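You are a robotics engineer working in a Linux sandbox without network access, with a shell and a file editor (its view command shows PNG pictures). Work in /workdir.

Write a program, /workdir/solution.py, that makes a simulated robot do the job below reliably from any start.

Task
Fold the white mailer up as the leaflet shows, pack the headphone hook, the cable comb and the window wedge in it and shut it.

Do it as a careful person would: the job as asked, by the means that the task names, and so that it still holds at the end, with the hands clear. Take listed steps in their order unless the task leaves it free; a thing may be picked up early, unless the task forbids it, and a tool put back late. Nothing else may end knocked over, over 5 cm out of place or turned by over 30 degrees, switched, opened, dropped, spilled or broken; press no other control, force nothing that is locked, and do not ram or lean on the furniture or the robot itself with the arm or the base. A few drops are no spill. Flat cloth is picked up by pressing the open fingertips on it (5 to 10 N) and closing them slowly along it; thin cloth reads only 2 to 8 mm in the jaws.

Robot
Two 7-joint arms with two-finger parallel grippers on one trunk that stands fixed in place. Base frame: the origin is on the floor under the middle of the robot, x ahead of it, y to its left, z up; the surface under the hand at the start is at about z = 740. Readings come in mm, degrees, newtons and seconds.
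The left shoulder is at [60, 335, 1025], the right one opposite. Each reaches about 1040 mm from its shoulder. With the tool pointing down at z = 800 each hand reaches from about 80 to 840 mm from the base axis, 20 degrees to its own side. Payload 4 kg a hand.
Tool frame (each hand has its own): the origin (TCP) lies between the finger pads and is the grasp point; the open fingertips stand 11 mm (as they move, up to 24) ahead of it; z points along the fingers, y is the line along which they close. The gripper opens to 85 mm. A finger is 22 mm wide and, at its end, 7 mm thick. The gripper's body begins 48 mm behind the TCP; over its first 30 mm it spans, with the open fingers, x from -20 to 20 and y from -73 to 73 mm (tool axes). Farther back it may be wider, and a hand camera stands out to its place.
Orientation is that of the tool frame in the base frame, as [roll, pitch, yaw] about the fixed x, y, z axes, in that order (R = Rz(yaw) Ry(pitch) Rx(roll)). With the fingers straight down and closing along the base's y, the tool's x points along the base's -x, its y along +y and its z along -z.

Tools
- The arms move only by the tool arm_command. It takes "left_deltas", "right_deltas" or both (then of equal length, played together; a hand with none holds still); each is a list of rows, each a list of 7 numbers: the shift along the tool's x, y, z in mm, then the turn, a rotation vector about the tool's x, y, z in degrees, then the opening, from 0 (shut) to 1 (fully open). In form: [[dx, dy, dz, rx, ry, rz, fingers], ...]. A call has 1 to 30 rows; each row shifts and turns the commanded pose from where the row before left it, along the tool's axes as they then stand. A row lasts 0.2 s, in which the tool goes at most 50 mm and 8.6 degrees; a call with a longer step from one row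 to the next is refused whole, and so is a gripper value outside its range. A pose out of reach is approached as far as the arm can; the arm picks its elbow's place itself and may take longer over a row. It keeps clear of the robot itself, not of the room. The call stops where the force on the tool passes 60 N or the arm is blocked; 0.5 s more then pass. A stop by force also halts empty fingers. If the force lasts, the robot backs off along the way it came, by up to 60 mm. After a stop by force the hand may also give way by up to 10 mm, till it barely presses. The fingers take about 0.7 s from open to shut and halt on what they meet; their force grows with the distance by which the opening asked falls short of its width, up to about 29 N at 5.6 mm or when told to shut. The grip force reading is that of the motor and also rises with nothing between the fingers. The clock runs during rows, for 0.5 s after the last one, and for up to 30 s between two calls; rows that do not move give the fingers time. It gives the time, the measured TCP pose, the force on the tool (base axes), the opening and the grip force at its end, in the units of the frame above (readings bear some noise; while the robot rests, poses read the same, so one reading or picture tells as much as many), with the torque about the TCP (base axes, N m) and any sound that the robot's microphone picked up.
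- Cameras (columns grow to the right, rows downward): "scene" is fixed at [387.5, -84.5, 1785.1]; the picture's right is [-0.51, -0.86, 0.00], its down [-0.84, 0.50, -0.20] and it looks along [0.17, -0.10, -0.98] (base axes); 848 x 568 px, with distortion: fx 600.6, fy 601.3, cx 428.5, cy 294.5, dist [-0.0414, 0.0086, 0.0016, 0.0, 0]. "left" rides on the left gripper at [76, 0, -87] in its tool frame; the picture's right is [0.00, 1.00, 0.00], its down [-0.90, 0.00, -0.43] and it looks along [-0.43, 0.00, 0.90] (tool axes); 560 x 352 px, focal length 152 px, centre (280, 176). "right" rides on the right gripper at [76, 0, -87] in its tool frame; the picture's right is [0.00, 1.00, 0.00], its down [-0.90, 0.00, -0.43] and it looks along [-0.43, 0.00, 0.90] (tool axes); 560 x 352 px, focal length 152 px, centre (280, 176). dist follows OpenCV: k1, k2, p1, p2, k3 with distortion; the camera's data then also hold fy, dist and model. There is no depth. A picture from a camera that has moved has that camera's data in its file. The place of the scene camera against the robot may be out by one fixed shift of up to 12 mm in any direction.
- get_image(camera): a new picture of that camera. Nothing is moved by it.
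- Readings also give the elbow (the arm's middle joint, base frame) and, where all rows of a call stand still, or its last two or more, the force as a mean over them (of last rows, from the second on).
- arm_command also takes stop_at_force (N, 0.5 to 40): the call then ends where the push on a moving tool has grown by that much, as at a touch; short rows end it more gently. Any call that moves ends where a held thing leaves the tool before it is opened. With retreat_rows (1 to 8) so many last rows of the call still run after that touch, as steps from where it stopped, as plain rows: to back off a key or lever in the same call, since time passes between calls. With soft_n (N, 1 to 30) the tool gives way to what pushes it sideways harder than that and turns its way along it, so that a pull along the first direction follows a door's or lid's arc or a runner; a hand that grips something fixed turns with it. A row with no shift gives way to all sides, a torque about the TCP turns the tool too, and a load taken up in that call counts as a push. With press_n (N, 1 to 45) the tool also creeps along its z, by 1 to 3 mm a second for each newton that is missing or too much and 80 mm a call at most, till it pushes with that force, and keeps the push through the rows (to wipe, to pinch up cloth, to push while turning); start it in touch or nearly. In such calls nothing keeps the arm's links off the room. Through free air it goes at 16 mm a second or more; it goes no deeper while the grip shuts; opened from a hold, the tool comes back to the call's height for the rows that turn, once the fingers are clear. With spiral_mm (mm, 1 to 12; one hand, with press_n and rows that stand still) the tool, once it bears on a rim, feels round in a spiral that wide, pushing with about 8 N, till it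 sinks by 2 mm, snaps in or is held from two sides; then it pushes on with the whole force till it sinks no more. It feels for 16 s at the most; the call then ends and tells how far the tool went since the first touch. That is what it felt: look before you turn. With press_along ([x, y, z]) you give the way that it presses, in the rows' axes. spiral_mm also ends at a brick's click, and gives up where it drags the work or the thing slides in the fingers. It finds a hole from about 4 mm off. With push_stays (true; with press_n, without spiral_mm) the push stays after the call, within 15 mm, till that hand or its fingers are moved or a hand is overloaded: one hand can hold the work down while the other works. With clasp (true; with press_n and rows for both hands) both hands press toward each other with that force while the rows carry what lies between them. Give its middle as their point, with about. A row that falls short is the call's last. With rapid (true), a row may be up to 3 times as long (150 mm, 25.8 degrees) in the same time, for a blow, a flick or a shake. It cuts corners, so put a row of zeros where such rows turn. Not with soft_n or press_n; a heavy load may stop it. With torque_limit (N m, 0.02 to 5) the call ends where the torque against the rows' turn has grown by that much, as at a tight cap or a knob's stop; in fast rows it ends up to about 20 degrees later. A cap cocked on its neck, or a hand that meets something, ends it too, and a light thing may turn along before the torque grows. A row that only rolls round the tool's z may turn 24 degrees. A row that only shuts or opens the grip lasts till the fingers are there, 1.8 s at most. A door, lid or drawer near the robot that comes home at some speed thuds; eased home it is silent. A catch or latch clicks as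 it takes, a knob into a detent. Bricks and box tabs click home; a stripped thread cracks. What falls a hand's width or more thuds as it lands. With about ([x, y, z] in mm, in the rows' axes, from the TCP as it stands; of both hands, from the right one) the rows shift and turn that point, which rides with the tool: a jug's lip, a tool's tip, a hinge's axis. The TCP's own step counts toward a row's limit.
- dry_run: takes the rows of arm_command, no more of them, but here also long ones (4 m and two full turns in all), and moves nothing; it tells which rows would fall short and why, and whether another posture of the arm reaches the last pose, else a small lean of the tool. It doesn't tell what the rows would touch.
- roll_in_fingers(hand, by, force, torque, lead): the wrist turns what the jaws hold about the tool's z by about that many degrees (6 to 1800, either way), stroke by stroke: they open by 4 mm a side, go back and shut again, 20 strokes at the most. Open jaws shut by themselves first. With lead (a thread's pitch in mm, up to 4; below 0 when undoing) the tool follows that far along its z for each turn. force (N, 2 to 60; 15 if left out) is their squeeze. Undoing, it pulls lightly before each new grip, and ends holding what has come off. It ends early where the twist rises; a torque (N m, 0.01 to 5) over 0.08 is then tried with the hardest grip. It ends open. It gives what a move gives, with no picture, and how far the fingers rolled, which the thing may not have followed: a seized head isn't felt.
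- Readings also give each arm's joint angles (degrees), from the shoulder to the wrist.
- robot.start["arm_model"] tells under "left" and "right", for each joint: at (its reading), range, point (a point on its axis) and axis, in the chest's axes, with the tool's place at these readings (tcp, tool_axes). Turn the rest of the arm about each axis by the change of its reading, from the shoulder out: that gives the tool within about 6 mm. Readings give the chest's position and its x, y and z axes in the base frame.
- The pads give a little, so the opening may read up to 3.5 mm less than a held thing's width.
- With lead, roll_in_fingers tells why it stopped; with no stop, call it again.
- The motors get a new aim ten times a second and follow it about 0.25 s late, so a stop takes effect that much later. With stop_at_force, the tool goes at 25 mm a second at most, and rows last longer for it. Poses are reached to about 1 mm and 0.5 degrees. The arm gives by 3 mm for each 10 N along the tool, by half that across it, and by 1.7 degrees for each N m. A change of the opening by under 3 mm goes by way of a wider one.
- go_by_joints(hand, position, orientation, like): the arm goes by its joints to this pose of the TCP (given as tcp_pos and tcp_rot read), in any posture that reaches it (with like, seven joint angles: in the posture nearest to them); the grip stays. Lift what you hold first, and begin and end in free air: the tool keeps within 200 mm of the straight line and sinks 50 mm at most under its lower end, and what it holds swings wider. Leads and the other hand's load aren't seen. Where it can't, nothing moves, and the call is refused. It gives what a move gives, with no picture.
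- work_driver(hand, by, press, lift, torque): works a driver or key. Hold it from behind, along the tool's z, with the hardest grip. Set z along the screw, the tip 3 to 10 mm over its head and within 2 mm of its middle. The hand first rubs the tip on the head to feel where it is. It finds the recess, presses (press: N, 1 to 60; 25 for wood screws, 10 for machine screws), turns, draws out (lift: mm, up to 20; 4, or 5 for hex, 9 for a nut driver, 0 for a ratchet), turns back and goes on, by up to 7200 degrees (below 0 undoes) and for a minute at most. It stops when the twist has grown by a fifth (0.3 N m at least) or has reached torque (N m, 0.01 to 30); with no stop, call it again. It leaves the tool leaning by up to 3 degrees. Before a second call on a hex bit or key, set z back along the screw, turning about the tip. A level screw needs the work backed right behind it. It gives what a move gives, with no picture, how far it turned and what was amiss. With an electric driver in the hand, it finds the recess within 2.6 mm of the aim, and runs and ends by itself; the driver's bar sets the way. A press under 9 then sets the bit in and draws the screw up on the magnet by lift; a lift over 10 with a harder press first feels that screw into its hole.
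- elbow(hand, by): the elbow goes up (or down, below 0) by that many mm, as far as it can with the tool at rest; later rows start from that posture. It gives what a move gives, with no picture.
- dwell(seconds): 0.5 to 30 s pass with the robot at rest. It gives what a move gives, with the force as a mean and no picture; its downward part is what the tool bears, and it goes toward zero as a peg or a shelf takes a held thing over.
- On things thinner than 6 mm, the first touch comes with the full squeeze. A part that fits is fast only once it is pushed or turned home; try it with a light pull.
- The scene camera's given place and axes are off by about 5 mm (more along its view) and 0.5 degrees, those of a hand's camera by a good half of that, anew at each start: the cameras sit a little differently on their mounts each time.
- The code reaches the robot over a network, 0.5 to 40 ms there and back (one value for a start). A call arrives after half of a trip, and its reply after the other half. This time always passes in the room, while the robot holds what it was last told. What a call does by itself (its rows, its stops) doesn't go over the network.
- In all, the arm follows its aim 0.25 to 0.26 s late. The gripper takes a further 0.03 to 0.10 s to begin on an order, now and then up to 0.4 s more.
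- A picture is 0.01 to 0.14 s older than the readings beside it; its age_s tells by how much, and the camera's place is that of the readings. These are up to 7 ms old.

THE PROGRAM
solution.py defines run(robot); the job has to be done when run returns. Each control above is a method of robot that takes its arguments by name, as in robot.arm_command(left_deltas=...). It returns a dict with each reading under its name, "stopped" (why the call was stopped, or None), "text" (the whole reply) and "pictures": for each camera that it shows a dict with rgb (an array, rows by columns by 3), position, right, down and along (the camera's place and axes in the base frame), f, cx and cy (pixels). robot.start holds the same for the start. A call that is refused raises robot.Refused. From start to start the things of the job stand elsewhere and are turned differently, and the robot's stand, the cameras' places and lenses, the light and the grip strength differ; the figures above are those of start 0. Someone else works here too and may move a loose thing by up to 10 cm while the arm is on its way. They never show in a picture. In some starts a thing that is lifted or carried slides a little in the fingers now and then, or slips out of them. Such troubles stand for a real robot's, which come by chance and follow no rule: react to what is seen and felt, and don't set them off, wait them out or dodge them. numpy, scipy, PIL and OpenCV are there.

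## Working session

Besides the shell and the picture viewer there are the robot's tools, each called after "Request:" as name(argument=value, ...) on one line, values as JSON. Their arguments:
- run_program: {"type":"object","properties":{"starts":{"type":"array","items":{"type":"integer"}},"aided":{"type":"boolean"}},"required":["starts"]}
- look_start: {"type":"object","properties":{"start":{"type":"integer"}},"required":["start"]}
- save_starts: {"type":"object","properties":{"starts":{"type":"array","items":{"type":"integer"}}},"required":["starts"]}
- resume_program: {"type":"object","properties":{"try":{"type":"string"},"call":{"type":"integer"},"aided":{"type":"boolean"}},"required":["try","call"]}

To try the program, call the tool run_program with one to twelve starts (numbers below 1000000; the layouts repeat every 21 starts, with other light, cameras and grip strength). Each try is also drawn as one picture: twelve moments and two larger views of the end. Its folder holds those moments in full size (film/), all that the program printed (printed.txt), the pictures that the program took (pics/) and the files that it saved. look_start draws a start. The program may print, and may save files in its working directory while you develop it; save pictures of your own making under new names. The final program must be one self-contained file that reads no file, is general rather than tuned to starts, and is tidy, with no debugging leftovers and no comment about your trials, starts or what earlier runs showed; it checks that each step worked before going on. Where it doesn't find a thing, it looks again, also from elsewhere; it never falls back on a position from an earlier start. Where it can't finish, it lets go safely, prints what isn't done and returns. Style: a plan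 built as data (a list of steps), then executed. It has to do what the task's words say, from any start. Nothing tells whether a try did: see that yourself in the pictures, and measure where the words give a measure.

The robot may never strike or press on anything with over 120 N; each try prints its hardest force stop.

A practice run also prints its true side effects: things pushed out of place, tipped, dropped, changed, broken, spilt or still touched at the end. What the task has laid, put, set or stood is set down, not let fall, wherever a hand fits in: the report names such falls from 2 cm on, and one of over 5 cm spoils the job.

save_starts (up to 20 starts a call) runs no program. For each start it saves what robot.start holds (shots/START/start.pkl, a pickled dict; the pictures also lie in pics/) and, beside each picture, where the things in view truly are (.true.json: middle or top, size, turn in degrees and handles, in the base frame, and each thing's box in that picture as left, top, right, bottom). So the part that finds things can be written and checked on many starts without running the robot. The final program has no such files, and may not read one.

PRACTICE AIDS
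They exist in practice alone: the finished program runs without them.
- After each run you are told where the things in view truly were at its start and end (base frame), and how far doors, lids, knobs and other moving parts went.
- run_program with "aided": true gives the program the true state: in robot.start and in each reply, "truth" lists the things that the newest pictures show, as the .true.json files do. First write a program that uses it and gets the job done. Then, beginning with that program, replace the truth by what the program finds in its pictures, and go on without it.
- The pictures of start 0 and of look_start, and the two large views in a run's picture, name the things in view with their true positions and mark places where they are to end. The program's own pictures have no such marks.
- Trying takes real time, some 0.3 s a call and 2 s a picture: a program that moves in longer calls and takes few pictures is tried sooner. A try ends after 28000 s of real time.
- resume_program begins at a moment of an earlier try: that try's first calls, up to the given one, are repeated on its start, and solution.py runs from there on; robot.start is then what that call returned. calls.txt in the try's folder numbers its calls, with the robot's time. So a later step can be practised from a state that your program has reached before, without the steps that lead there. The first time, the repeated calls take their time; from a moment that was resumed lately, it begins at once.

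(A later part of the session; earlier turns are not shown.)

```bash
cd /workdir; cat src/geo.py src/arms.py src/bench.py
```

```text
import re

import numpy as np
import cv2
from scipy.ndimage import map_coordinates
from scipy.spatial.transform import Rotation as Rot

# ---------------------------------------------------------------- geometry
# The mailer's own frame: u to its right, v toward the lid, z up from the table.
U, V, Z = np.eye(3)
CARD = 3.0


def vec(*a):
    return np.array(a, float)


def sin(a):
    return np.sin(np.radians(a))


def cos(a):
    return np.cos(np.radians(a))


def unit(v):
    return np.asarray(v, float) / np.linalg.norm(v)


def rot(axis, degrees):
    return cv2.Rodrigues(unit(axis) * np.radians(degrees))[0]


def span(a, b, step):
    return np.linspace(a, b, max(2, int(np.ceil(abs(b - a) / step)) + 1))


def down(camera, lean_u=0.0, lean_v=0.0):
    """Tool axes: fingers down, camera toward `camera`, wrist leaning by so many degrees along u and v."""
    x = unit(camera)
    axes = np.stack([x, np.cross(-Z, x), -Z], 1)
    return rot(-U, lean_v) @ rot(V, lean_u) @ axes


def both_halves(half):
    return half + [(-u, v) for u, v in half[::-1]]


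def panel_table():
    """name: (parent, flat direction away from the crease, distance of the crease, flat outline)."""
    table = {
        'floor': (None, V, 0, both_halves([(93.2, -56.4), (93.2, 56.4)])),
        'front': ('floor', -V, 56.4, both_halves([(2, -109.6), (7, -112.4), (10, -119.4), (90, -119.4), (90, -56.4)])),
        'back': ('floor', V, 56.4, both_halves([(90, 56.4), (90, 119.4)])),
        'lid': ('back', V, 119.4, both_halves([(82, 119.4), (82, 228.7)])),
        'tuck': ('lid', V, 228.7, both_halves([(77.5, 228.7), (77.5, 263), (74.5, 274.5), (66, 283), (54.5, 286)])),
    }
    ear = [(90, 59), (138, 59), (142, 63), (142, 102), (118, 116.4), (90, 118.4)]
    wing = [(82, 122.5), (93, 125), (103, 130.5), (113, 138.5), (123, 150.5), (136, 169.5), (136, 203.5), (82, 222.5)]
    for side, s in (('R', 1), ('L', -1)):
        for name, parent, crease, outline in (
                ('front ear', 'front', 90, [(u, -v) for u, v in ear]),
                ('back ear', 'back', 90, ear),
                ('outer', 'floor', 93.2, [(93.2, -58), (156.2, -58), (156.2, 58), (93.2, 58)]),
                ('top', 'outer ' + side, 156.2, [(156.2, -54), (163.1, -54), (163.1, 54), (156.2, 54)]),
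                ('inner', 'top ' + side, 163.1, [(163.1, -54), (224.5, -51), (224.5, 51), (163.1, 54)]),
                ('wing', 'lid', 82, wing)):
            table[f'{name} {side}'] = (parent, s * U, crease, [(s * u, v) for u, v in outline])
    return {k: (p, out, d, np.array(o, float)) for k, (p, out, d, o) in table.items()}


PANELS = panel_table()


def placements(angles):
    """For each panel the rotation and shift that carry its flat points to where the angles put them."""
    placed = {'floor': (np.eye(3), np.zeros(3))}
    for name, (parent, out, crease, _) in PANELS.items():
        if parent:
            turn, pivot = rot((out[1], -out[0], 0), angles.get(name, 0.0)), out * crease + Z * CARD / 2
            R, t = placed[parent]
            placed[name] = (R @ turn, R @ (pivot - turn @ pivot) + t)
    return placed


def spot(angles, panel, u, v, z=0.0):
    """Where the point (u, v, z) of the flat blank is; z = 0 is the face that ends up outside."""
    R, t = placements(angles)[panel]
    return R @ vec(u, v, z) + t


def tip_ahead(gap):
    """How far the fingertips stand ahead of the TCP at this opening (mm)."""
    return np.sqrt(57.5 ** 2 - (gap / 2 - 5.7) ** 2) - 33.0


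def finger_points(gap):
    """Points on the fingers' outline, in tool axes, from the middle between the fingertips."""
    depth = np.arange(0, 57, 2.0)
    thick = np.interp(depth, [0, 2, 4, 19, 20, 47, 56], [3.5, 6, 6.5, 6.5, 14, 31, 36])
    wide = np.where(depth < 40, 11, 19.5)
    return np.array([(a * w, b * (gap / 2 + c * t), -d) for d, t, w in zip(depth, thick, wide)
                     for a in (-1, -0.5, 0, 0.5, 1) for b in (-1, 1) for c in (0, 0.5, 1)])


def against(angles, panel, u, v, axes):
    """Where the shut fingertips are when they bear on the panel's outer face near its flat point (u, v)."""
    R, t = placements(angles)[panel]
    points = finger_points(0) @ axes.T @ R + vec(u, v, 0)
    outline = PANELS[panel][3].astype(np.float32)
    over = [p[2] for p in points if cv2.pointPolygonTest(outline, (p[0], p[1]), False) >= 0]
    return R @ vec(u, v, -max(over)) + t


# ---------------------------------------------------------------- moving the hands
HANDS = ('left', 'right')
WIDEST = 85.0
POSTURE = {'left': [-5, 25, -40, 82, 16, 80, 140], 'right': [-30, 33, -68, 87, 30, 82, 140]}


class Trouble(Exception):
    """A step did not go as planned."""


def turn_between(a, b):
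    return Rot.from_matrix(a.T @ b).as_rotvec()


def wrist(hand, pose):
    """Where the wrist is at this pose, from the shoulder."""
    return pose[0] - 308 * pose[1] @ Z - SHOULDERS[hand]


def within_reach(hand, pose):
    """The nearest pose at which the elbow is neither quite straight nor quite shut."""
    arm = wrist(hand, pose)
    return pose[0] - arm + unit(arm) * np.clip(np.linalg.norm(arm), 275, 726), *pose[1:]


class Arms:
    """Both hands. A pose is (TCP position, tool axes, gap) in the base frame."""

    def __init__(self, robot):
        self.robot, self.reply = robot, robot.start
        self.aim = {}
        for hand in HANDS:
            gap = self.gap(hand)
            self.aim[hand] = (*self.measured(hand), 0.0 if gap < 4 else min(gap, WIDEST))
        self.settled, self.clicks = dict.fromkeys(HANDS, 1), 0

    def measured(self, hand):
        return (vec(*self.reply[hand + '_tcp_pos']),
                Rot.from_euler('xyz', self.reply[hand + '_tcp_rot'], degrees=True).as_matrix())

    def gap(self, hand):
        return self.reply[hand + '_gripper_width']

    def force(self, hand):
        return vec(*self.reply[hand + '_contact_force'])

    def cut_into_rows(self, paths, step):
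        """The same number of short steps for each hand, through its poses."""
        rows, at = {hand: [] for hand in paths}, dict(self.aim)
        for i in range(max(map(len, paths.values()))):
            goal = {hand: path[min(i, len(path) - 1)] for hand, path in paths.items()}
            turns = {hand: turn_between(at[hand][1], goal[hand][1]) for hand in paths}
            count = max(1, *(int(np.ceil(max(np.linalg.norm(goal[hand][0] - at[hand][0]) / step,
                                             np.degrees(np.linalg.norm(turns[hand])) / 8.4))) for hand in paths))
            for hand in paths:
                (p, R, gap), (q, _, new_gap) = at[hand], goal[hand]
                rows[hand] += [(p + f * (q - p), R @ Rot.from_rotvec(f * turns[hand]).as_matrix(),
                                gap + f * (new_gap - gap)) for f in np.arange(1, count + 1) / count]
            at.update(goal)
        return rows

    def move(self, paths, step=40, free=False, **options):
        """Take hands through lists of poses, through `free` air or not. Returns whether a touch ended the move."""
        if free:
            paths = {hand: [within_reach(hand, pose) for pose in path] for hand, path in paths.items()}
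        rows = self.cut_into_rows(paths, step)
        while any(rows.values()):
            self.reply = self.robot.arm_command(**{hand + '_deltas': self.deltas(hand, rows[hand][:30]) for hand in rows}, **options)
            text, stopped = self.reply['text'], self.reply['stopped']
            short = 'out of reach' in text
            self.clicks += text.count('click')
            named_row = re.search(r'row (\d+)', text) if stopped or short else None
            done = int(named_row.group(1)) if named_row else 30
            for hand in rows:
                self.aim[hand] = rows[hand][:max(1, done)][-1]
                if stopped or short or 'press_n' in options:
                    self.take_over(hand, pressing=not (stopped or short))
            if short:
                raise Trouble('a pose is out of reach')
            if stopped and 'left the tool' not in text:
                if 'stop_at_force' in options:
                    return True
                raise Trouble('the hand met something: ' + str(stopped))
            if stopped:
                rows = self.cut_into_rows({hand: rows[hand][min(done, len(rows[hand]) - 1):] for hand in rows}, step)
            else:
                rows = {hand: rows[hand][30:] for hand in rows}
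        if free:
            for hand in paths:
                self.trim(hand)
        return False

    def deltas(self, hand, path):
        poses = [self.aim[hand], *path]
        return [[*map(float, R.T @ (q - p)), *map(float, np.degrees(turn_between(R, Q))), gap / WIDEST]
                for (p, R, _), (q, Q, gap) in zip(poses, poses[1:])]

    def reaches(self, hand, path):
        return 'fall short' not in self.robot.dry_run(**{hand + '_deltas': self.deltas(hand, path)})['text']

    def take_over(self, hand, pressing):
        """The robot has moved its aim by itself: infer it from the pose and the force."""
        p, R = self.measured(hand)
        give = R @ ((R.T @ self.force(hand)) * vec(0.6, 0.6, 0.3)) if pressing else 0
        self.aim[hand] = (p - give, self.aim[hand][1] if pressing else R, self.aim[hand][2])
        self.settled[hand] = 0

    def trim(self, hand):
        """In free air the hand stands at its aim, give or take the servo's error."""
        self.settled[hand] += 1
        share = max(0.25, 1 / self.settled[hand])
        (p, R), (q, Q, gap) = self.measured(hand), self.aim[hand]
        self.aim[hand] = (q + share * (p - q), Q @ Rot.from_rotvec(share * turn_between(Q, R)).as_matrix(), gap)

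    def untwist(self, hand):
        """Put the arm in its posture with the elbow out and the wrist free to turn inward."""
        if self.reply[hand + '_joint angles'][6] > 0:
            return
        self.reply = self.robot.go_by_joints(hand=hand, position=self.reply[hand + '_tcp_pos'],
                                             orientation=self.reply[hand + '_tcp_rot'], like=POSTURE[hand])
        self.take_over(hand, pressing=False)

    def lift_elbow(self, hand, height):
        sunk = height - self.reply[hand + '_elbow'][2]
        if sunk > 45:
            self.reply = self.robot.elbow(hand=hand, by=float(sunk))

    def swing(self, hand, goal):
        """Poses up to the goal that turn about the vertical the way the wrist allows."""
        sense = 1 if hand == 'right' else -1

        def heading_and_lean(R):
            axis = np.cross(-Z, R[:, 2])
            lean = axis * np.arccos(np.clip(-R[2, 2], -1, 1)) / max(np.linalg.norm(axis), 1e-9)
            x = Rot.from_rotvec(-lean).apply(R[:, 0])
            return (sense * np.degrees(np.arctan2(x[1], -x[0])) + 70) % 360 - 70, lean

        (p, R, _), (q, Q, gap) = self.aim[hand], goal
        (a, lean_a), (b, lean_b) = heading_and_lean(R), heading_and_lean(Q)
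        poses = []
        for f in np.linspace(0, 1, 7)[1:] if abs(b - a) > 100 else [1.0]:
            heading = sense * (a + f * (b - a))
            lean = Rot.from_rotvec(lean_a + f * (lean_b - lean_a)).as_matrix()
            poses.append((p + f * (q - p), lean @ down(vec(-cos(heading), sin(heading), 0)), gap))
        return poses


# ---------------------------------------------------------------- the hands and the eyes at the mailer
TABLE = 740.0
WORK_PLACE = vec(550, 0, TABLE)


class Bench:
    """The hands, named by the side of the mailer that they work on (+1, -1) and moved in its frame."""

    def __init__(self, robot):
        self.robot, self.arms, self.eyes = robot, Arms(robot), Eyes(TABLE)
        self.hands, self.things, self.attempt, self.carrier = {1: 'right', -1: 'left'}, {}, 0, None
        self.believe(np.r_[WORK_PLACE[:2], -90, np.zeros(len(CREASES))])

    def believe(self, state):
        self.origin, self.axes = vec(*state[:2], TABLE), rot(Z, state[2])
        self.angles = dict(zip(CREASES, state[3:]))

    def state(self):
        return np.r_[self.origin[:2], np.degrees(np.arctan2(self.axes[1, 0], self.axes[0, 0])), list(self.angles.values())]

    def views(self, cameras=CAMERAS):
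        return [View(name, {**self.arms.reply, 'pictures': self.robot.get_image(camera=name)['pictures']}, self.eyes.mounts[name])
                for name in cameras]

    def look(self, changes=()):
        """Fit the model to new pictures and return how far the mailer was from where it was thought to be.
        For each crease that may have moved, `changes` has the angle expected or the range to search."""
        limits, before = {}, self.state()
        for name, change in dict(changes).items():
            limits[name] = change
            if np.ndim(change) == 0:
                limits[name] = min(self.angles[name], change) - 10, max(self.angles[name], change) + 10
                self.angles[name] = change
        back, lid = self.angles['back'], self.angles['lid']
        if back > 10:
            limits = {'back': (back - 24, min(96, back + 24)), 'lid': (lid - 30, lid + 21), **limits}
        views = self.views()
        state = self.eyes.follow(views, self.state(), limits)
        if self.eyes.quality(views, state) < 0.18:
            raise Trouble('the mailer is not seen where it should be')
        self.believe(state)
        return np.linalg.norm((state - before)[:3] * (1, 1, 2))

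    def check(self, least):
        """These creases must be folded at least so far."""
        for name, angle in least.items():
            if self.angles[name] < angle:
                raise Trouble(f'the {name} panel stands at only {self.angles[name]:.0f} degrees')

    def pose(self, tip, axes, gap=0.0, at=(0, 0, 0)):
        """The pose that puts the fingertips' middle, or the point `at` from it in tool axes, at `tip`."""
        R = self.axes @ axes
        return self.origin + self.axes @ vec(*tip) - R @ (Z * tip_ahead(gap) + vec(*at)), R, gap

    def shifted(self, side, shift=(0, 0, 0), gap=None):
        p, R, old_gap = self.arms.aim[self.hands[side]]
        return p + self.axes @ vec(*shift), R, old_gap if gap is None else gap

    def tip(self, side, at=(0, 0, 0)):
        hand = self.hands[side]
        p, R = self.arms.measured(hand)
        return self.axes.T @ (p + R @ (Z * tip_ahead(self.arms.gap(hand)) + vec(*at)) - self.origin)

    def force(self, side):
        return self.axes.T @ self.arms.force(self.hands[side])

    def move(self, paths, **options):
        return self.arms.move({self.hands[side]: path for side, path in paths.items()}, **options)

    def travel(self, goals):
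        self.move({side: self.arms.swing(self.hands[side], goal) for side, goal in goals.items()}, step=48, free=True)

    def push(self, side, path, newtons, direction, **options):
        """Follow a path while pushing along a direction with a steady force."""
        along = self.arms.aim[self.hands[side]][1].T @ self.axes @ unit(direction)
        self.move({side: path}, press_n=newtons, press_along=list(map(float, along)), **options)

    def approach(self, side, path, newtons=8):
        """Follow a path on which nothing should be met."""
        if self.move({side: path}, step=5, stop_at_force=newtons):
            raise Trouble('something is in the way of the fingers')

    def touch_down(self, side, reach=16):
        if not self.move({side: [self.shifted(side, -Z * reach)]}, step=3, stop_at_force=4):
            raise Trouble('nothing is under the fingers')

    def hold_down(self, side, newtons=25, brace=None):
        """Press on the card and keep pressing. With `brace`, the drag along it is set to so many newtons toward the front."""
        self.push(side, [self.shifted(side)] * 6, newtons, -Z, push_stays=True)
        if brace is not None:
            shift = (self.force(side) - V * brace) * vec(0.55, 0.75, 0)
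            self.push(side, [self.shifted(side, shift)] * 2, newtons, -Z, step=4, push_stays=True)
```

```bash
cd /workdir; cat src/fold.py
```

```text
# ---------------------------------------------------------------- finding and turning the blank
def named(panel, side):
    return f"{panel} {'R' if side > 0 else 'L'}"


def ready(b, side, gap=0.0):
    """A pose beside the mailer from which the hand's camera sees it."""
    return b.pose((side * 215, -75, 170), down(-side * U - V, side * 15, -10), gap)


def upright(b, side, place, heading, gap=WIDEST):
    """The pose with the fingertips at this place in the base frame and the camera turned inward by `heading`."""
    return vec(*place) + Z * tip_ahead(gap), down(vec(-cos(heading), side * sin(heading), 0)), gap


def fit_blank(b, views, least, search=()):
    """Fit the flat blank, and how the cameras sit, to these pictures."""
    state = b.state()
    for reach, step, turn in search:
        state = b.eyes.try_places(views, state, reach, step, turn)
    spread = np.r_[20, 20, 5, np.full(len(CREASES), 0.01)]
    state = b.eyes.refine(views, state, spread, (12, 8, 5, 3, 2, 1.5, 1.5), calibrate=True)
    if b.eyes.quality(views, state) < least:
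        b.eyes = Eyes(TABLE)
        raise Trouble('the blank is not seen clearly')
    b.believe(state)


def find_mailer(b):
    """Find the blank, then look at it from three sides to learn how the cameras sit."""
    for hand in HANDS:
        b.arms.untwist(hand)
    if b.attempt:
        b.travel({s: upright(b, s, (420 + 50 * b.attempt, -s * (560 - 100 * b.attempt), TABLE + 260), 60) for s in b.hands})
    fit_blank(b, b.views(), 0.6, ((270, 30, 180), (32, 8, 12)))
    (x, y, _), views = b.origin + b.axes @ V * 50, []
    for heading in (0, 90, 180):
        b.travel({s: upright(b, s, (min(x + 70 * cos(heading), 620), y - s * (135 + 40 * sin(heading)), TABLE + 110), heading)
                  for s in b.hands})
        views += b.views()
    fit_blank(b, views, 0.72)
    b.look()


def drag(b, middle, pivot):
    """Both hands press lightly on the card and turn it one stroke toward facing the robot, with `pivot` toward `middle`."""
    turn = np.clip((-90 - b.state()[2] + 180) % 360 - 180, -56, 56)
    start, spoke = b.origin + b.axes @ pivot, rot(Z, -turn / 2) @ -V * 95

    def pose(side, share, height):
        R = down(vec(-cos(30), side * sin(30), 0), 0, -side * 15)
        tip = start + share * (middle - start) + rot(Z, share * turn) @ spoke * side + Z * height
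        return tip - R @ Z * tip_ahead(0), R, 0.0

    b.travel({side: pose(side, 0, 110) for side in b.hands})
    b.move({side: [pose(side, 0, 12)] for side in b.hands}, free=True)
    for side in b.hands:
        b.move({side: [b.shifted(side, -Z * 14)]}, step=3, stop_at_force=3)
    depth = {side: b.tip(side)[2] - 2.5 for side in b.hands}
    b.move({side: [pose(side, share, depth[side]) for share in np.linspace(0, 1, 9)] for side in b.hands}, step=12)
    b.move({side: [pose(side, 1, 25), pose(side, 1, 110)] for side in b.hands}, free=True)
    views = b.views()
    b.believe(b.eyes.try_places(views, b.eyes.try_places(views, b.state() + np.r_[0, 0, turn / 2, np.zeros(len(CREASES))],
                                                         120, 20, 50), 24, 8, 10))
    b.look()


def turn_blank(b):
    """Turn the blank till its lid points away from the robot."""
    pivot = vec(0, 45, 0)
    middle = b.origin + b.axes @ pivot - vec(45, 0, 0)
    for _ in range(14):
        if b.axes[1, 0] < -cos(33):
            return
        drag(b, middle, pivot)
    raise Trouble('the blank does not turn')


# ---------------------------------------------------------------- the front and back walls
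CORNER = (-11, 0, 0)


def farther_side(b):
    """The side whose hand has farther to go to the front wall."""
    return -1 if (b.origin - b.axes @ V * 120)[1] < 0 else 1


def lift_front(b, s):
    """One hand holds the floor down. The other pushes against the front wall's edge and so takes it up by friction."""
    u, lifter, holder = s * 28, down(-V, 0, 1), down(V, -s * 22, 2)
    b.travel({-s: b.pose((-s * 40, 30, 110), holder), s: b.pose((s * 70, -115, 110), lifter)})
    b.move({-s: [b.pose((u, 18, 50), holder), b.pose((u, 18, 14), holder)],
            s: [b.pose((u, -116, 40), lifter), b.pose((u, -105, 11), lifter, at=CORNER)]}, free=True)
    if b.look() > 7:
        raise Trouble('the mailer has moved')
    b.hold_down(-s, 28, 8)
    b.touch_down(s)
    low = b.tip(s, CORNER)[2] - 3.0
    b.move({s: [b.shifted(s, Z * 3), b.shifted(s, (0, -24, 3)), b.pose((u, -129, low), lifter, at=CORNER)]}, step=12)
    if not b.move({s: [b.shifted(s, V * 20)]}, step=2, stop_at_force=4):
        raise Trouble('the front edge is not felt')
    b.push(s, [b.shifted(s, V * min(row, 4)) for row in range(1, 9)], 16, V)
    edge = b.tip(s, CORNER)[1]
    for start, end in ((0, 21), (21, 48)):
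        b.push(s, [b.shifted(s, 63 * vec(0, cos(start) - cos(a), sin(a) - sin(start))) for a in span(start, end, 3)], 16, V)
        if b.tip(s, CORNER)[1] > edge + 63 * (1 - cos(end)) + 9:
            break
    b.move({s: [b.shifted(s, (0, -28, -2)), b.shifted(s, (0, -54, -8))]}, free=True)
    b.move({-s: [b.shifted(-s, (0, 5, 26)), b.pose((u, 40, 20), holder)]}, free=True)
    b.look({'front': 20})
    b.check({'front': 12})


def fold_front(b, over=144):
    """Fold the front wall far past upright and hold it there, so that it springs back to about upright."""
    s = farther_side(b)
    u, wedge, holder = s * 28, down(-V, 0, -20), down(V, -s * 22, 2)

    def path(angles, slack=0):
        tips = [spot({'front': a}, 'front', u, -102.4) if a >= 70 else
                spot({'front': a}, 'front', u, -119.4) - 17 * vec(0, -sin(20), cos(20)) for a in angles]
        return [b.pose(np.maximum(tip - V * slack, (-999, -999, 10.5)), wedge, at=CORNER) for tip in tips]

    if b.angles['front'] < 12:
        lift_front(b, s)
    else:
        b.travel({-s: b.pose((-s * 40, 40, 110), holder), s: b.pose((s * 70, -140, 110), wedge)})
        b.move({-s: [b.pose((u, 40, 50), holder)], s: [b.pose((u, -140, 50), wedge)]}, free=True)
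    b.move({-s: [b.pose((u, 40, 14), holder)], s: path([15], 14)}, free=True)
    b.hold_down(-s)
    b.move({s: path(span(20, over, 9))})
    b.robot.dwell(seconds=6)
    b.move({s: path(span(over, 90, 12)) + path([80], 14)})
    b.move({-s: [b.shifted(-s, (0, 0, 25)), b.shifted(-s, (-s * 58, -10, 100))],
            s: [b.shifted(s, (0, -10, 25)), b.shifted(s, (s * 120, -10, 80))]}, free=True)
    b.look({'front': 80})


def grip_front(b, side, lean=27, u=42):
    """The hand takes the front wall between its fingers and sets it upright."""
    def astride_front(gap, z=26):
        return b.pose((side * u, np.interp(gap, [12, 66], [-56.4, -66]), z), down(-side * U, side * lean), gap)

    b.travel({side: astride_front(66, 100), -side: ready(b, -side)})
    b.approach(side, [astride_front(66)])
    b.move({side: [astride_front(gap) for gap in (50, 34, 20, 8, 0, 0)]})
    if b.arms.gap(b.hands[side]) < CARD / 2:
        raise Trouble('the front wall is not in the fingers')
    b.angles['front'] = 90


def release_front(b, side):
    axes = b.axes.T @ b.arms.aim[b.hands[side]][1]
    b.move({side: [b.shifted(side, Z * 3, 14), b.shifted(side, Z * 8, 36), b.shifted(side, Z * 8 - axes @ Z * 70, 36)]}, free=True)
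    b.angles['front'] = min(b.angles['front'], 82)


def stand_back(b):
    b.travel({side: ready(b, side) for side in b.hands})
    for hand in HANDS:
        b.arms.lift_elbow(hand, 1385)


def carried(b, side, turn, pivot, shift=(0, 0, 0)):
    """The hand's pose after a turn about a point and a shift, both in the mailer's frame."""
    p, R, gap = b.arms.aim[b.hands[side]]
    turn, pivot = b.axes @ turn @ b.axes.T, b.origin + b.axes @ vec(*pivot)
    return pivot + turn @ (p - pivot) + b.axes @ vec(*shift), turn @ R, gap


def slide(b, x):
    """Held by its front wall, the mailer is slid till it stands square before the robot, at this distance."""
    turn = -90 - b.state()[2]
    shift = b.axes.T @ (vec(x, np.clip(b.origin[1], -15, 15), TABLE) - b.origin)
    if abs(turn) > 3 or np.linalg.norm(shift) > 8:
        b.move({side: [carried(b, side, rot(Z, f * turn), (0, 0, 0), f * shift) for f in np.linspace(0, 1, 8)]
                for side in b.hands}, step=20)
        b.origin, b.axes = b.origin + b.axes @ shift, rot(Z, turn) @ b.axes
    b.look()


def under_lid(b, angle, bend=0.0, shift=(0, 0, 0)):
    """The right hand's shut fingers bear on the lid from the side. They roll with it, so the wing stays on their flat side."""
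    turn = np.interp(angle, [8, 90], [90, 0])
    axes = down(-V * cos(turn) - U * sin(turn), np.interp(angle, [45, 90], [62, 55]), np.interp(angle, [20, 60], [-5, 5]))
    return b.pose(against({'back': angle, 'lid': bend}, 'lid', 68, 163, axes) + vec(*shift), axes)


def behind_tuck(b, angle, bend=0.0, shift=(0, 0, 0)):
    """They bear on the tuck flap, clear of the wing; well past upright they slide down to the back wall."""
    axes = down(V, np.interp(angle, [45, 105, 150], [55, 40, 30]), np.interp(angle, [45, 105, 150], [-20, 15, 10]))
    u, v = np.interp(angle, [105, 140], [60, 35]), np.interp(angle, [105, 144], [250, 114])
    panel = 'tuck' if v > 232 else 'lid' if v > 124 else 'back'
    return b.pose(against({'back': angle, 'lid': bend}, panel, u, v, axes) + vec(*shift), axes)


def lift_back(b, up_to=92):
    """One hand tilts the blank by its front wall, so that the other gets under the lid and can bend the back wall up."""
    axes, holder, tilt = down(-U, 62, -5), down(-V, -25, -12), 17 + 2 * b.attempt
    grip_front(b, -1, 8, -10)
    slide(b, np.clip(530, b.origin[0] - 70, b.origin[0] - (0 if b.attempt else 10) - 40 * abs(b.axes[0, 0])))
    b.travel({1: b.pose((200, 130, 110), axes)})
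    b.move({-1: [carried(b, -1, rot(-V, a), (-160, 0, 0)) for a in span(6, tilt, 7)], 1: [b.pose((175, 160, 70), axes)]})
    b.peek('tilted')
    b.move({1: [b.pose((140, 162, 52), axes), b.pose((66, 165, 17), axes)]}, step=25)
    b.move({-1: [carried(b, -1, rot(V, tilt - 10), (-160, 0, 0))]}, step=10)
    release_front(b, -1)
    b.move({-1: [b.pose((-30, 5, 125), holder), b.pose((-30, 5, 40), holder)]})
    b.move({-1: [b.pose((-30, 5, 10), holder)]}, step=8)
    b.hold_down(-1, 22)
    b.look({'front': (60, 84), 'back': (0, 36), 'lid': (-6, 12), 'wing R': (0, 36)})
    b.move({1: [under_lid(b, a, 6) for a in span(20, up_to, 8)]})
    b.robot.dwell(seconds=2)
    b.peek('back up')
    b.move({1: [under_lid(b, a) for a in span(up_to, 32, 12)]})
    b.move({-1: [b.shifted(-1, (0, 0, 25)), b.shifted(-1, (-90, -10, 110))],
            1: [under_lid(b, 32, 0, (45, 0, 12)), under_lid(b, 32, 0, (105, 0, 55))]}, free=True)
    b.look({'back': 46, 'front': (60, 84), 'wing R': (0, 36)})
    b.check({'back': 36})


def reach_behind_tuck(b):
    """Bring the right hand's fingers round the wing to where they are to push the tuck flap. Returns the angle for that place."""
    first = min(b.angles['back'] + b.angles['lid'] * 0.7 - 7, 70)
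    b.travel({1: behind_tuck(b, first, 0, (130, -20, 40))})
    b.move({1: [behind_tuck(b, first, 0, (70, 0, 20)), behind_tuck(b, first)]}, free=True)
    return first


def fold_back(b, over=154):
    """Fold the back wall, with the lid, far past upright and hold it there."""
    holder = down(U, -48, 0)
    if b.angles['back'] > 76:
        return
    if b.angles['back'] < 36:
        lift_back(b)
    b.travel({-1: b.pose((-165, -4, 110), holder, WIDEST)})
    b.move({-1: [b.pose((-160, -4, 20), holder, WIDEST)]}, free=True)
    b.hold_down(-1, 31)
    first = reach_behind_tuck(b)
    b.move({1: [behind_tuck(b, a, np.interp(a, [first, first + 20, 105, 140], [0, 10, 10, 0])) for a in span(first, over, 5)]})
    b.robot.dwell(seconds=8)
    b.peek('back over')
    b.move({1: [behind_tuck(b, a) for a in span(over, 72, 8)]})
    b.move({-1: [b.shifted(-1, (0, 0, 25)), b.shifted(-1, (-20, -20, 130))],
            1: [b.shifted(1, (80, 0, 25)), b.shifted(1, (140, -60, 25))]}, step=48, free=True)
    stand_back(b)
    b.look({'back': 84, 'front': (60, 84), 'wing R': (-30, 36), 'back ear L': (-36, 24), 'back ear R': (-36, 24)})


def make_room(b):
    """Once the lid is off the table, the mailer is kept square and where both hands work best."""
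    def astray():
        return not 532 < b.origin[0] < 600 or abs(b.origin[1]) > 38 or abs(b.axes[0, 0]) > sin(6)

    if astray():
        grip_front(b, 1)
        slide(b, WORK_PLACE[0])
        release_front(b, 1)
        stand_back(b)
        b.look()
        if astray():
            raise Trouble('the mailer has not followed the hand')


def right_back_wall(b):
    """Push the back wall upright by the tuck flap."""
    first = reach_behind_tuck(b)
    b.move({1: [behind_tuck(b, a, 3) for a in span(first, 90, 6)]})
    b.peek('righted')
    b.move({1: [behind_tuck(b, 72), behind_tuck(b, 72, 0, (80, 0, 25)), behind_tuck(b, 72, 0, (140, -60, 25))]}, step=48, free=True)
    b.travel({1: ready(b, 1)})
    b.look({'back': 86})


# ---------------------------------------------------------------- the ears
# For each ear, by its angle: the height of the push, the camera's turn toward the middle, the lean along u and v.
EAR_SWEEPS = {'back ear': ([0, 40, 80, 160], [28, 24, 20, 20], [30] * 4, [57, 57, 52, 36], [18, 6, -18, -24]),
              'front ear': ([0, 60, 110, 150], [24, 22, 22, 22], [17, 6, 0, 0], [32, 32, 32, 28], [-28, -20, -10, 0])}


def spread_walls(b, s):
    """The open hand presses on the floor; its knuckles keep the front and back walls, and so the wings, leaning outward."""
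    axes = down(-s * U, s * 22)
    b.travel({s: b.pose((s * 45, -25, 115), axes, 80), -s: ready(b, -s)})
    b.move({s: [b.pose((s * 45, 4, 95), axes, 80), b.pose((s * 45, 4, 16), axes, 80)]}, step=25, free=True)
    b.hold_down(s, 16)
    b.angles['front'] = min(b.angles['front'], 72)
    b.look({'back': 66})


def ear_pose(b, s, ear, angle, shift=(0, 0, 0)):
    height, turn, lean_u, lean_v = (np.interp(angle, EAR_SWEEPS[ear][0], row) for row in EAR_SWEEPS[ear][1:])
    axes = down(-V * cos(turn) - s * U * sin(turn), s * lean_u, lean_v)
    name, v = named(ear, s), (56.4 + height) * (1 if ear == 'back ear' else -1)
    tip = against({**b.angles, name: angle}, name, s * (90 + np.interp(angle, [0, 60], [42, 38])), v, axes)
    return b.pose(tip + vec(*shift), axes)


def fold_ears(b, s, over=160):
    """Sweep both ears of one side far in, so that they spring back to about square."""
    make_room(b)
    spread_walls(b, -s)
    ears = [(ear, back) for ear, back in (('back ear', 1), ('front ear', -1)) if b.angles[named(ear, s)] < 72]
    for ear, back in ears:
        first = min(0, b.angles[named(ear, s)])
        b.move({s: [ear_pose(b, s, ear, first, shift) for shift in
                    ((s * 75, back * 10, 60), (s * 30, back * 16, 5), (0, back * 14, 0))]}, free=True)
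        b.move({s: [ear_pose(b, s, ear, a) for a in span(first, over, 12)]})
        b.robot.dwell(seconds=2)
        b.move({s: [ear_pose(b, s, ear, a) for a in span(over, 80, 20)]})
        b.move({s: [ear_pose(b, s, ear, 80, (s * 45, 0, 35))]}, free=True)
    b.move({s: [b.shifted(s, (s * 20, 0, 70))]}, free=True)
    b.move({-s: [b.shifted(-s, shift) for shift in (Z * 20, (-s * 10, -4, 85), (-s * 20, -35, 115))]}, free=True)
    stand_back(b)
    b.look({'front': (60, 84), **{named(ear, s): 89 for ear, _ in ears}})


# ---------------------------------------------------------------- the side walls
def side_angles(s, outer, bend=0.0):
    top = np.interp(bend, [0, 30, 90, 140, 180], [0, 15, 63, 50, 65])
    return {named('outer', s): outer, named('top', s): top, named('inner', s): bend - top}


def hold_front(b, s):
    """The hand grips the front wall and presses the mailer on the table by it."""
    grip_front(b, s)
    slide(b, max(b.origin[0], 535))
    b.move({s: [b.shifted(s, -Z * 5)]})


def hold_side(b, s):
    """The hand grips a finished side wall and keeps the lid back with its body."""
    axes = down(-V)
    b.travel({s: b.pose((s * 90.3, -20, 110), axes, 34), -s: ready(b, -s)})
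    b.move({s: [b.pose((s * 90.3, -10, 76), axes, 34)]}, free=True)
    b.approach(s, [b.pose((s * 90.3, 0, 36), axes, 34)])
    b.move({s: [b.pose((s * 90.3, 29, 32), axes, gap) for gap in (30, 0, 0)]}, step=10)
    b.look()


def release_side(b, s):
    b.move({s: [b.shifted(s, gap=34), b.shifted(s, (0, -15, 15), 34), b.shifted(s, (0, -40, 65), 34)]}, free=True)


def pincer(b, s, inner_tip, lean, gap):
    """The open hand astride a side wall, given by the inner finger's tip."""
    return b.pose(inner_tip + s * gap / 2 * vec(cos(lean), 0, -s * sin(lean)), down(-V, s * lean, -6), gap)


def astride(b, s, bend):
    """One finger bears on the inner wall, the other keeps the outer wall upright."""
    lean = np.interp(bend, [52, 90, 135, 172], [25, 22, 14, 0])
    tip = spot(side_angles(s, 90, bend), named('inner', s), s * 209, 2, -np.interp(bend, [52, 100], [3, 0]))
    return pincer(b, s, tip, lean, max(0, np.interp(bend, [52, 100], [116, 96]) - s * tip[0]) / cos(lean))


def under_side(b, s, outer, bend):
    """The shut fingers bear on the inner wall's outer face."""
    turn, lean, back = (np.interp(bend, [16, 52], ends) for ends in ([90, 0], [55, 25], [0, -6]))
    axes = down(-V * cos(turn) - s * U * sin(turn), s * lean, back)
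    return b.pose(against(side_angles(s, outer, bend), named('inner', s), s * 206, 0, axes), axes)


def raise_side(b, s):
    """The shut fingers get under a side wall and push it upright. If it lies flat, the other hand tilts the mailer for that."""
    if b.angles[named('outer', s)] < 30:
        axes, pressing = down(-s * U, s * 55, 0), b.shifted(-s)
        b.travel({s: b.pose((s * 275, -28, 100), axes)})
        b.move({-s: [b.shifted(-s, Z * 5)]})
        b.move({-s: [carried(b, -s, rot(-s * V, 9 * f), (-s * 42, 0, 0), Z * f * (38 + 4 * b.attempt)) for f in (0.33, 0.67, 1)],
                s: [b.pose((s * 270, -28, 55), axes), b.pose((s * 262, -28, 13), axes)]}, step=20)
        b.peek('tilted')
        b.move({s: [b.pose((s * 204, -28, 14), axes)]}, step=20)
        b.move({-s: [pressing], s: [under_side(b, s, 16, 8)]}, step=8)
        b.move({s: [under_side(b, s, a, 14) for a in span(20, 90, 8)]})
    else:
        p, R, gap = under_side(b, s, 24, 0)
        b.travel({s: (p + b.axes @ vec(s * 70, 0, 25), R, gap)})
        b.move({s: [(p, R, gap)]}, free=True)
        b.move({s: [under_side(b, s, a, np.interp(a, [45, 65], [0, 14])) for a in span(32, 90, 8)]})
    b.angles.update({named('top', s): 7, named('inner', s): 7})
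    b.look({named('outer', s): 90})
    b.check({named('outer', s): 70})


def lean_side(b, s):
    """Raise a side wall and leave it leaning, so that a finger gets under it later."""
    hold_front(b, -s)
    raise_side(b, s)
    b.move({s: [under_side(b, s, 70, 5), under_side(b, s, 40, 0)]})
    b.move({s: [b.shifted(s, (s * 45, 0, 10)), b.shifted(s, (s * 55, -50, 70)), ready(b, s)]}, free=True)
    release_front(b, -s)
    stand_back(b)
    b.angles.update(side_angles(s, 48))
    b.look({'front': (60, 84), named('outer', s): (0, 80)})


def bend_inner(b, s):
    """From pushing the raised side wall, the hand opens astride it and bends the inner wall down."""
    b.move({s: [under_side(b, s, 90, a) for a in span(16, 52, 4)]})
    b.move({s: [astride(b, s, 52)] * 2}, step=8)
    b.move({s: [astride(b, s, a) for a in span(59, 140, 7)]})
    b.peek('half down')


def leave_inner(b, s):
    """Open the hand wide and let the bent side wall spring back."""
    b.move({s: [astride(b, s, 115), pincer(b, s, vec(s * 48, 0, 75), 20, 80), pincer(b, s, vec(s * 85, 0, 125), 25, 80)]}, step=12)
    b.move({s: [b.shifted(s, (s * 50, -20, 30)), ready(b, s)]}, free=True)
    b.angles.update(side_angles(s, 50, 100))
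    b.look({named('outer', s): (20, 92), named('inner', s): (-50, 120)})


def roll_side(b, s):
    """The open hand pushes a side wall whose inner wall is already bent upright, and bends that down."""
    def pushing(outer):
        lean, gap = np.interp(outer, [45, 90], [55, 20]), np.interp(outer, [45, 90], [80, 56])
        tip = spot(side_angles(s, outer), named('outer', s), s * 135, 0, -1)
        return pincer(b, s, tip - s * gap * vec(cos(lean), 0, -s * sin(lean)), lean, gap)

    p, R, gap = pushing(45)
    b.travel({s: (p + b.axes @ vec(s * 60, 0, 40), R, gap)})
    b.move({s: [(p + b.axes @ vec(s * 30, 0, 0), R, gap)]}, free=True)
    b.move({s: [pushing(a) for a in span(45, 90, 8)]}, step=15)
    b.move({s: [astride(b, s, a) for a in span(105, 140, 7)]})
    b.peek('half down')


def latch_side(b, s):
    """The fingers squeeze the doubled wall shut low down. Then the hand leans back and its palm presses the tabs home."""
    def on_wall(v, z, gap, lean_u=0, lean_v=-6):
        return b.pose((s * 90.3, v, z), down(-V, s * lean_u, lean_v), gap)

    b.move({s: [astride(b, s, 146), astride(b, s, 152), pincer(b, s, vec(s * 67, 2, 11), 0, 29)]}, step=6)
    b.move({s: [pincer(b, s, vec(s * 72, 2, 11), 0, 24), pincer(b, s, vec(s * 78, 2, 11), 0, 17)]}, step=4)
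    for rocking in ((0, 0, 0), (-8, 0, 5, 0, 0), (-10, 0, 6, 0, 0)):
        b.move({s: [on_wall(2, 12, 0, lean) for lean in rocking]})
        b.peek('squeezed')
        if b.arms.gap(b.hands[s]) > 13.5:
            continue
        b.move({s: [on_wall(2, 12, 13), on_wall(8, 24, 13), on_wall(41, 22, 13, 0, -33)]}, step=8)
        b.move({s: [on_wall(41, 12, 13, 0, -33), on_wall(41, 12, 6, 0, -33)]}, step=5)
        for newtons in (24, 35, 41, 45):
            b.push(s, [b.shifted(s)] * 8, newtons, -Z, push_stays=True)
            if newtons > 30 and b.arms.clicks >= 2:
                break
        b.move({s: [b.shifted(s, gap=30)] * 2})
        b.move({s: [b.pose((s * 90.3, 33, 30), down(-V, 0, -33), 30)]}, step=8, free=True)
        if b.arms.clicks >= 2:
            b.angles.update({named(panel, s): 90 for panel in ('outer', 'top', 'inner')})
            return release_side(b, s)
        b.move({s: [on_wall(2, 26, 30), on_wall(2, 12, 26)]}, step=8)
    leave_inner(b, s)
    raise Trouble('the tabs have not clicked')


def close_side(b, s):
    """Raise a side wall, roll its inner wall over the ears and latch it. The first one needs the back wall set upright midway."""
    first, outer = b.angles[named('top', -s)] < 60, named('outer', s)
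    if b.angles[outer] < 75:
        b.arms.clicks = 0
    if b.arms.clicks >= 2:
        return
    (hold_front if first else hold_side)(b, -s)
    bent = b.angles[named('top', s)] + b.angles[named('inner', s)] > 70
    if not bent:
        raise_side(b, s)
        bend_inner(b, s)
        if first:
            b.robot.dwell(seconds=3)
            leave_inner(b, s)
    if first:
        right_back_wall(b)
    if first or bent:
        roll_side(b, s)
    latch_side(b, s)
    (release_front if first else release_side)(b, -s)
    stand_back(b)
    b.angles['front'] = 88
    b.look({outer: (40, 92)})
```

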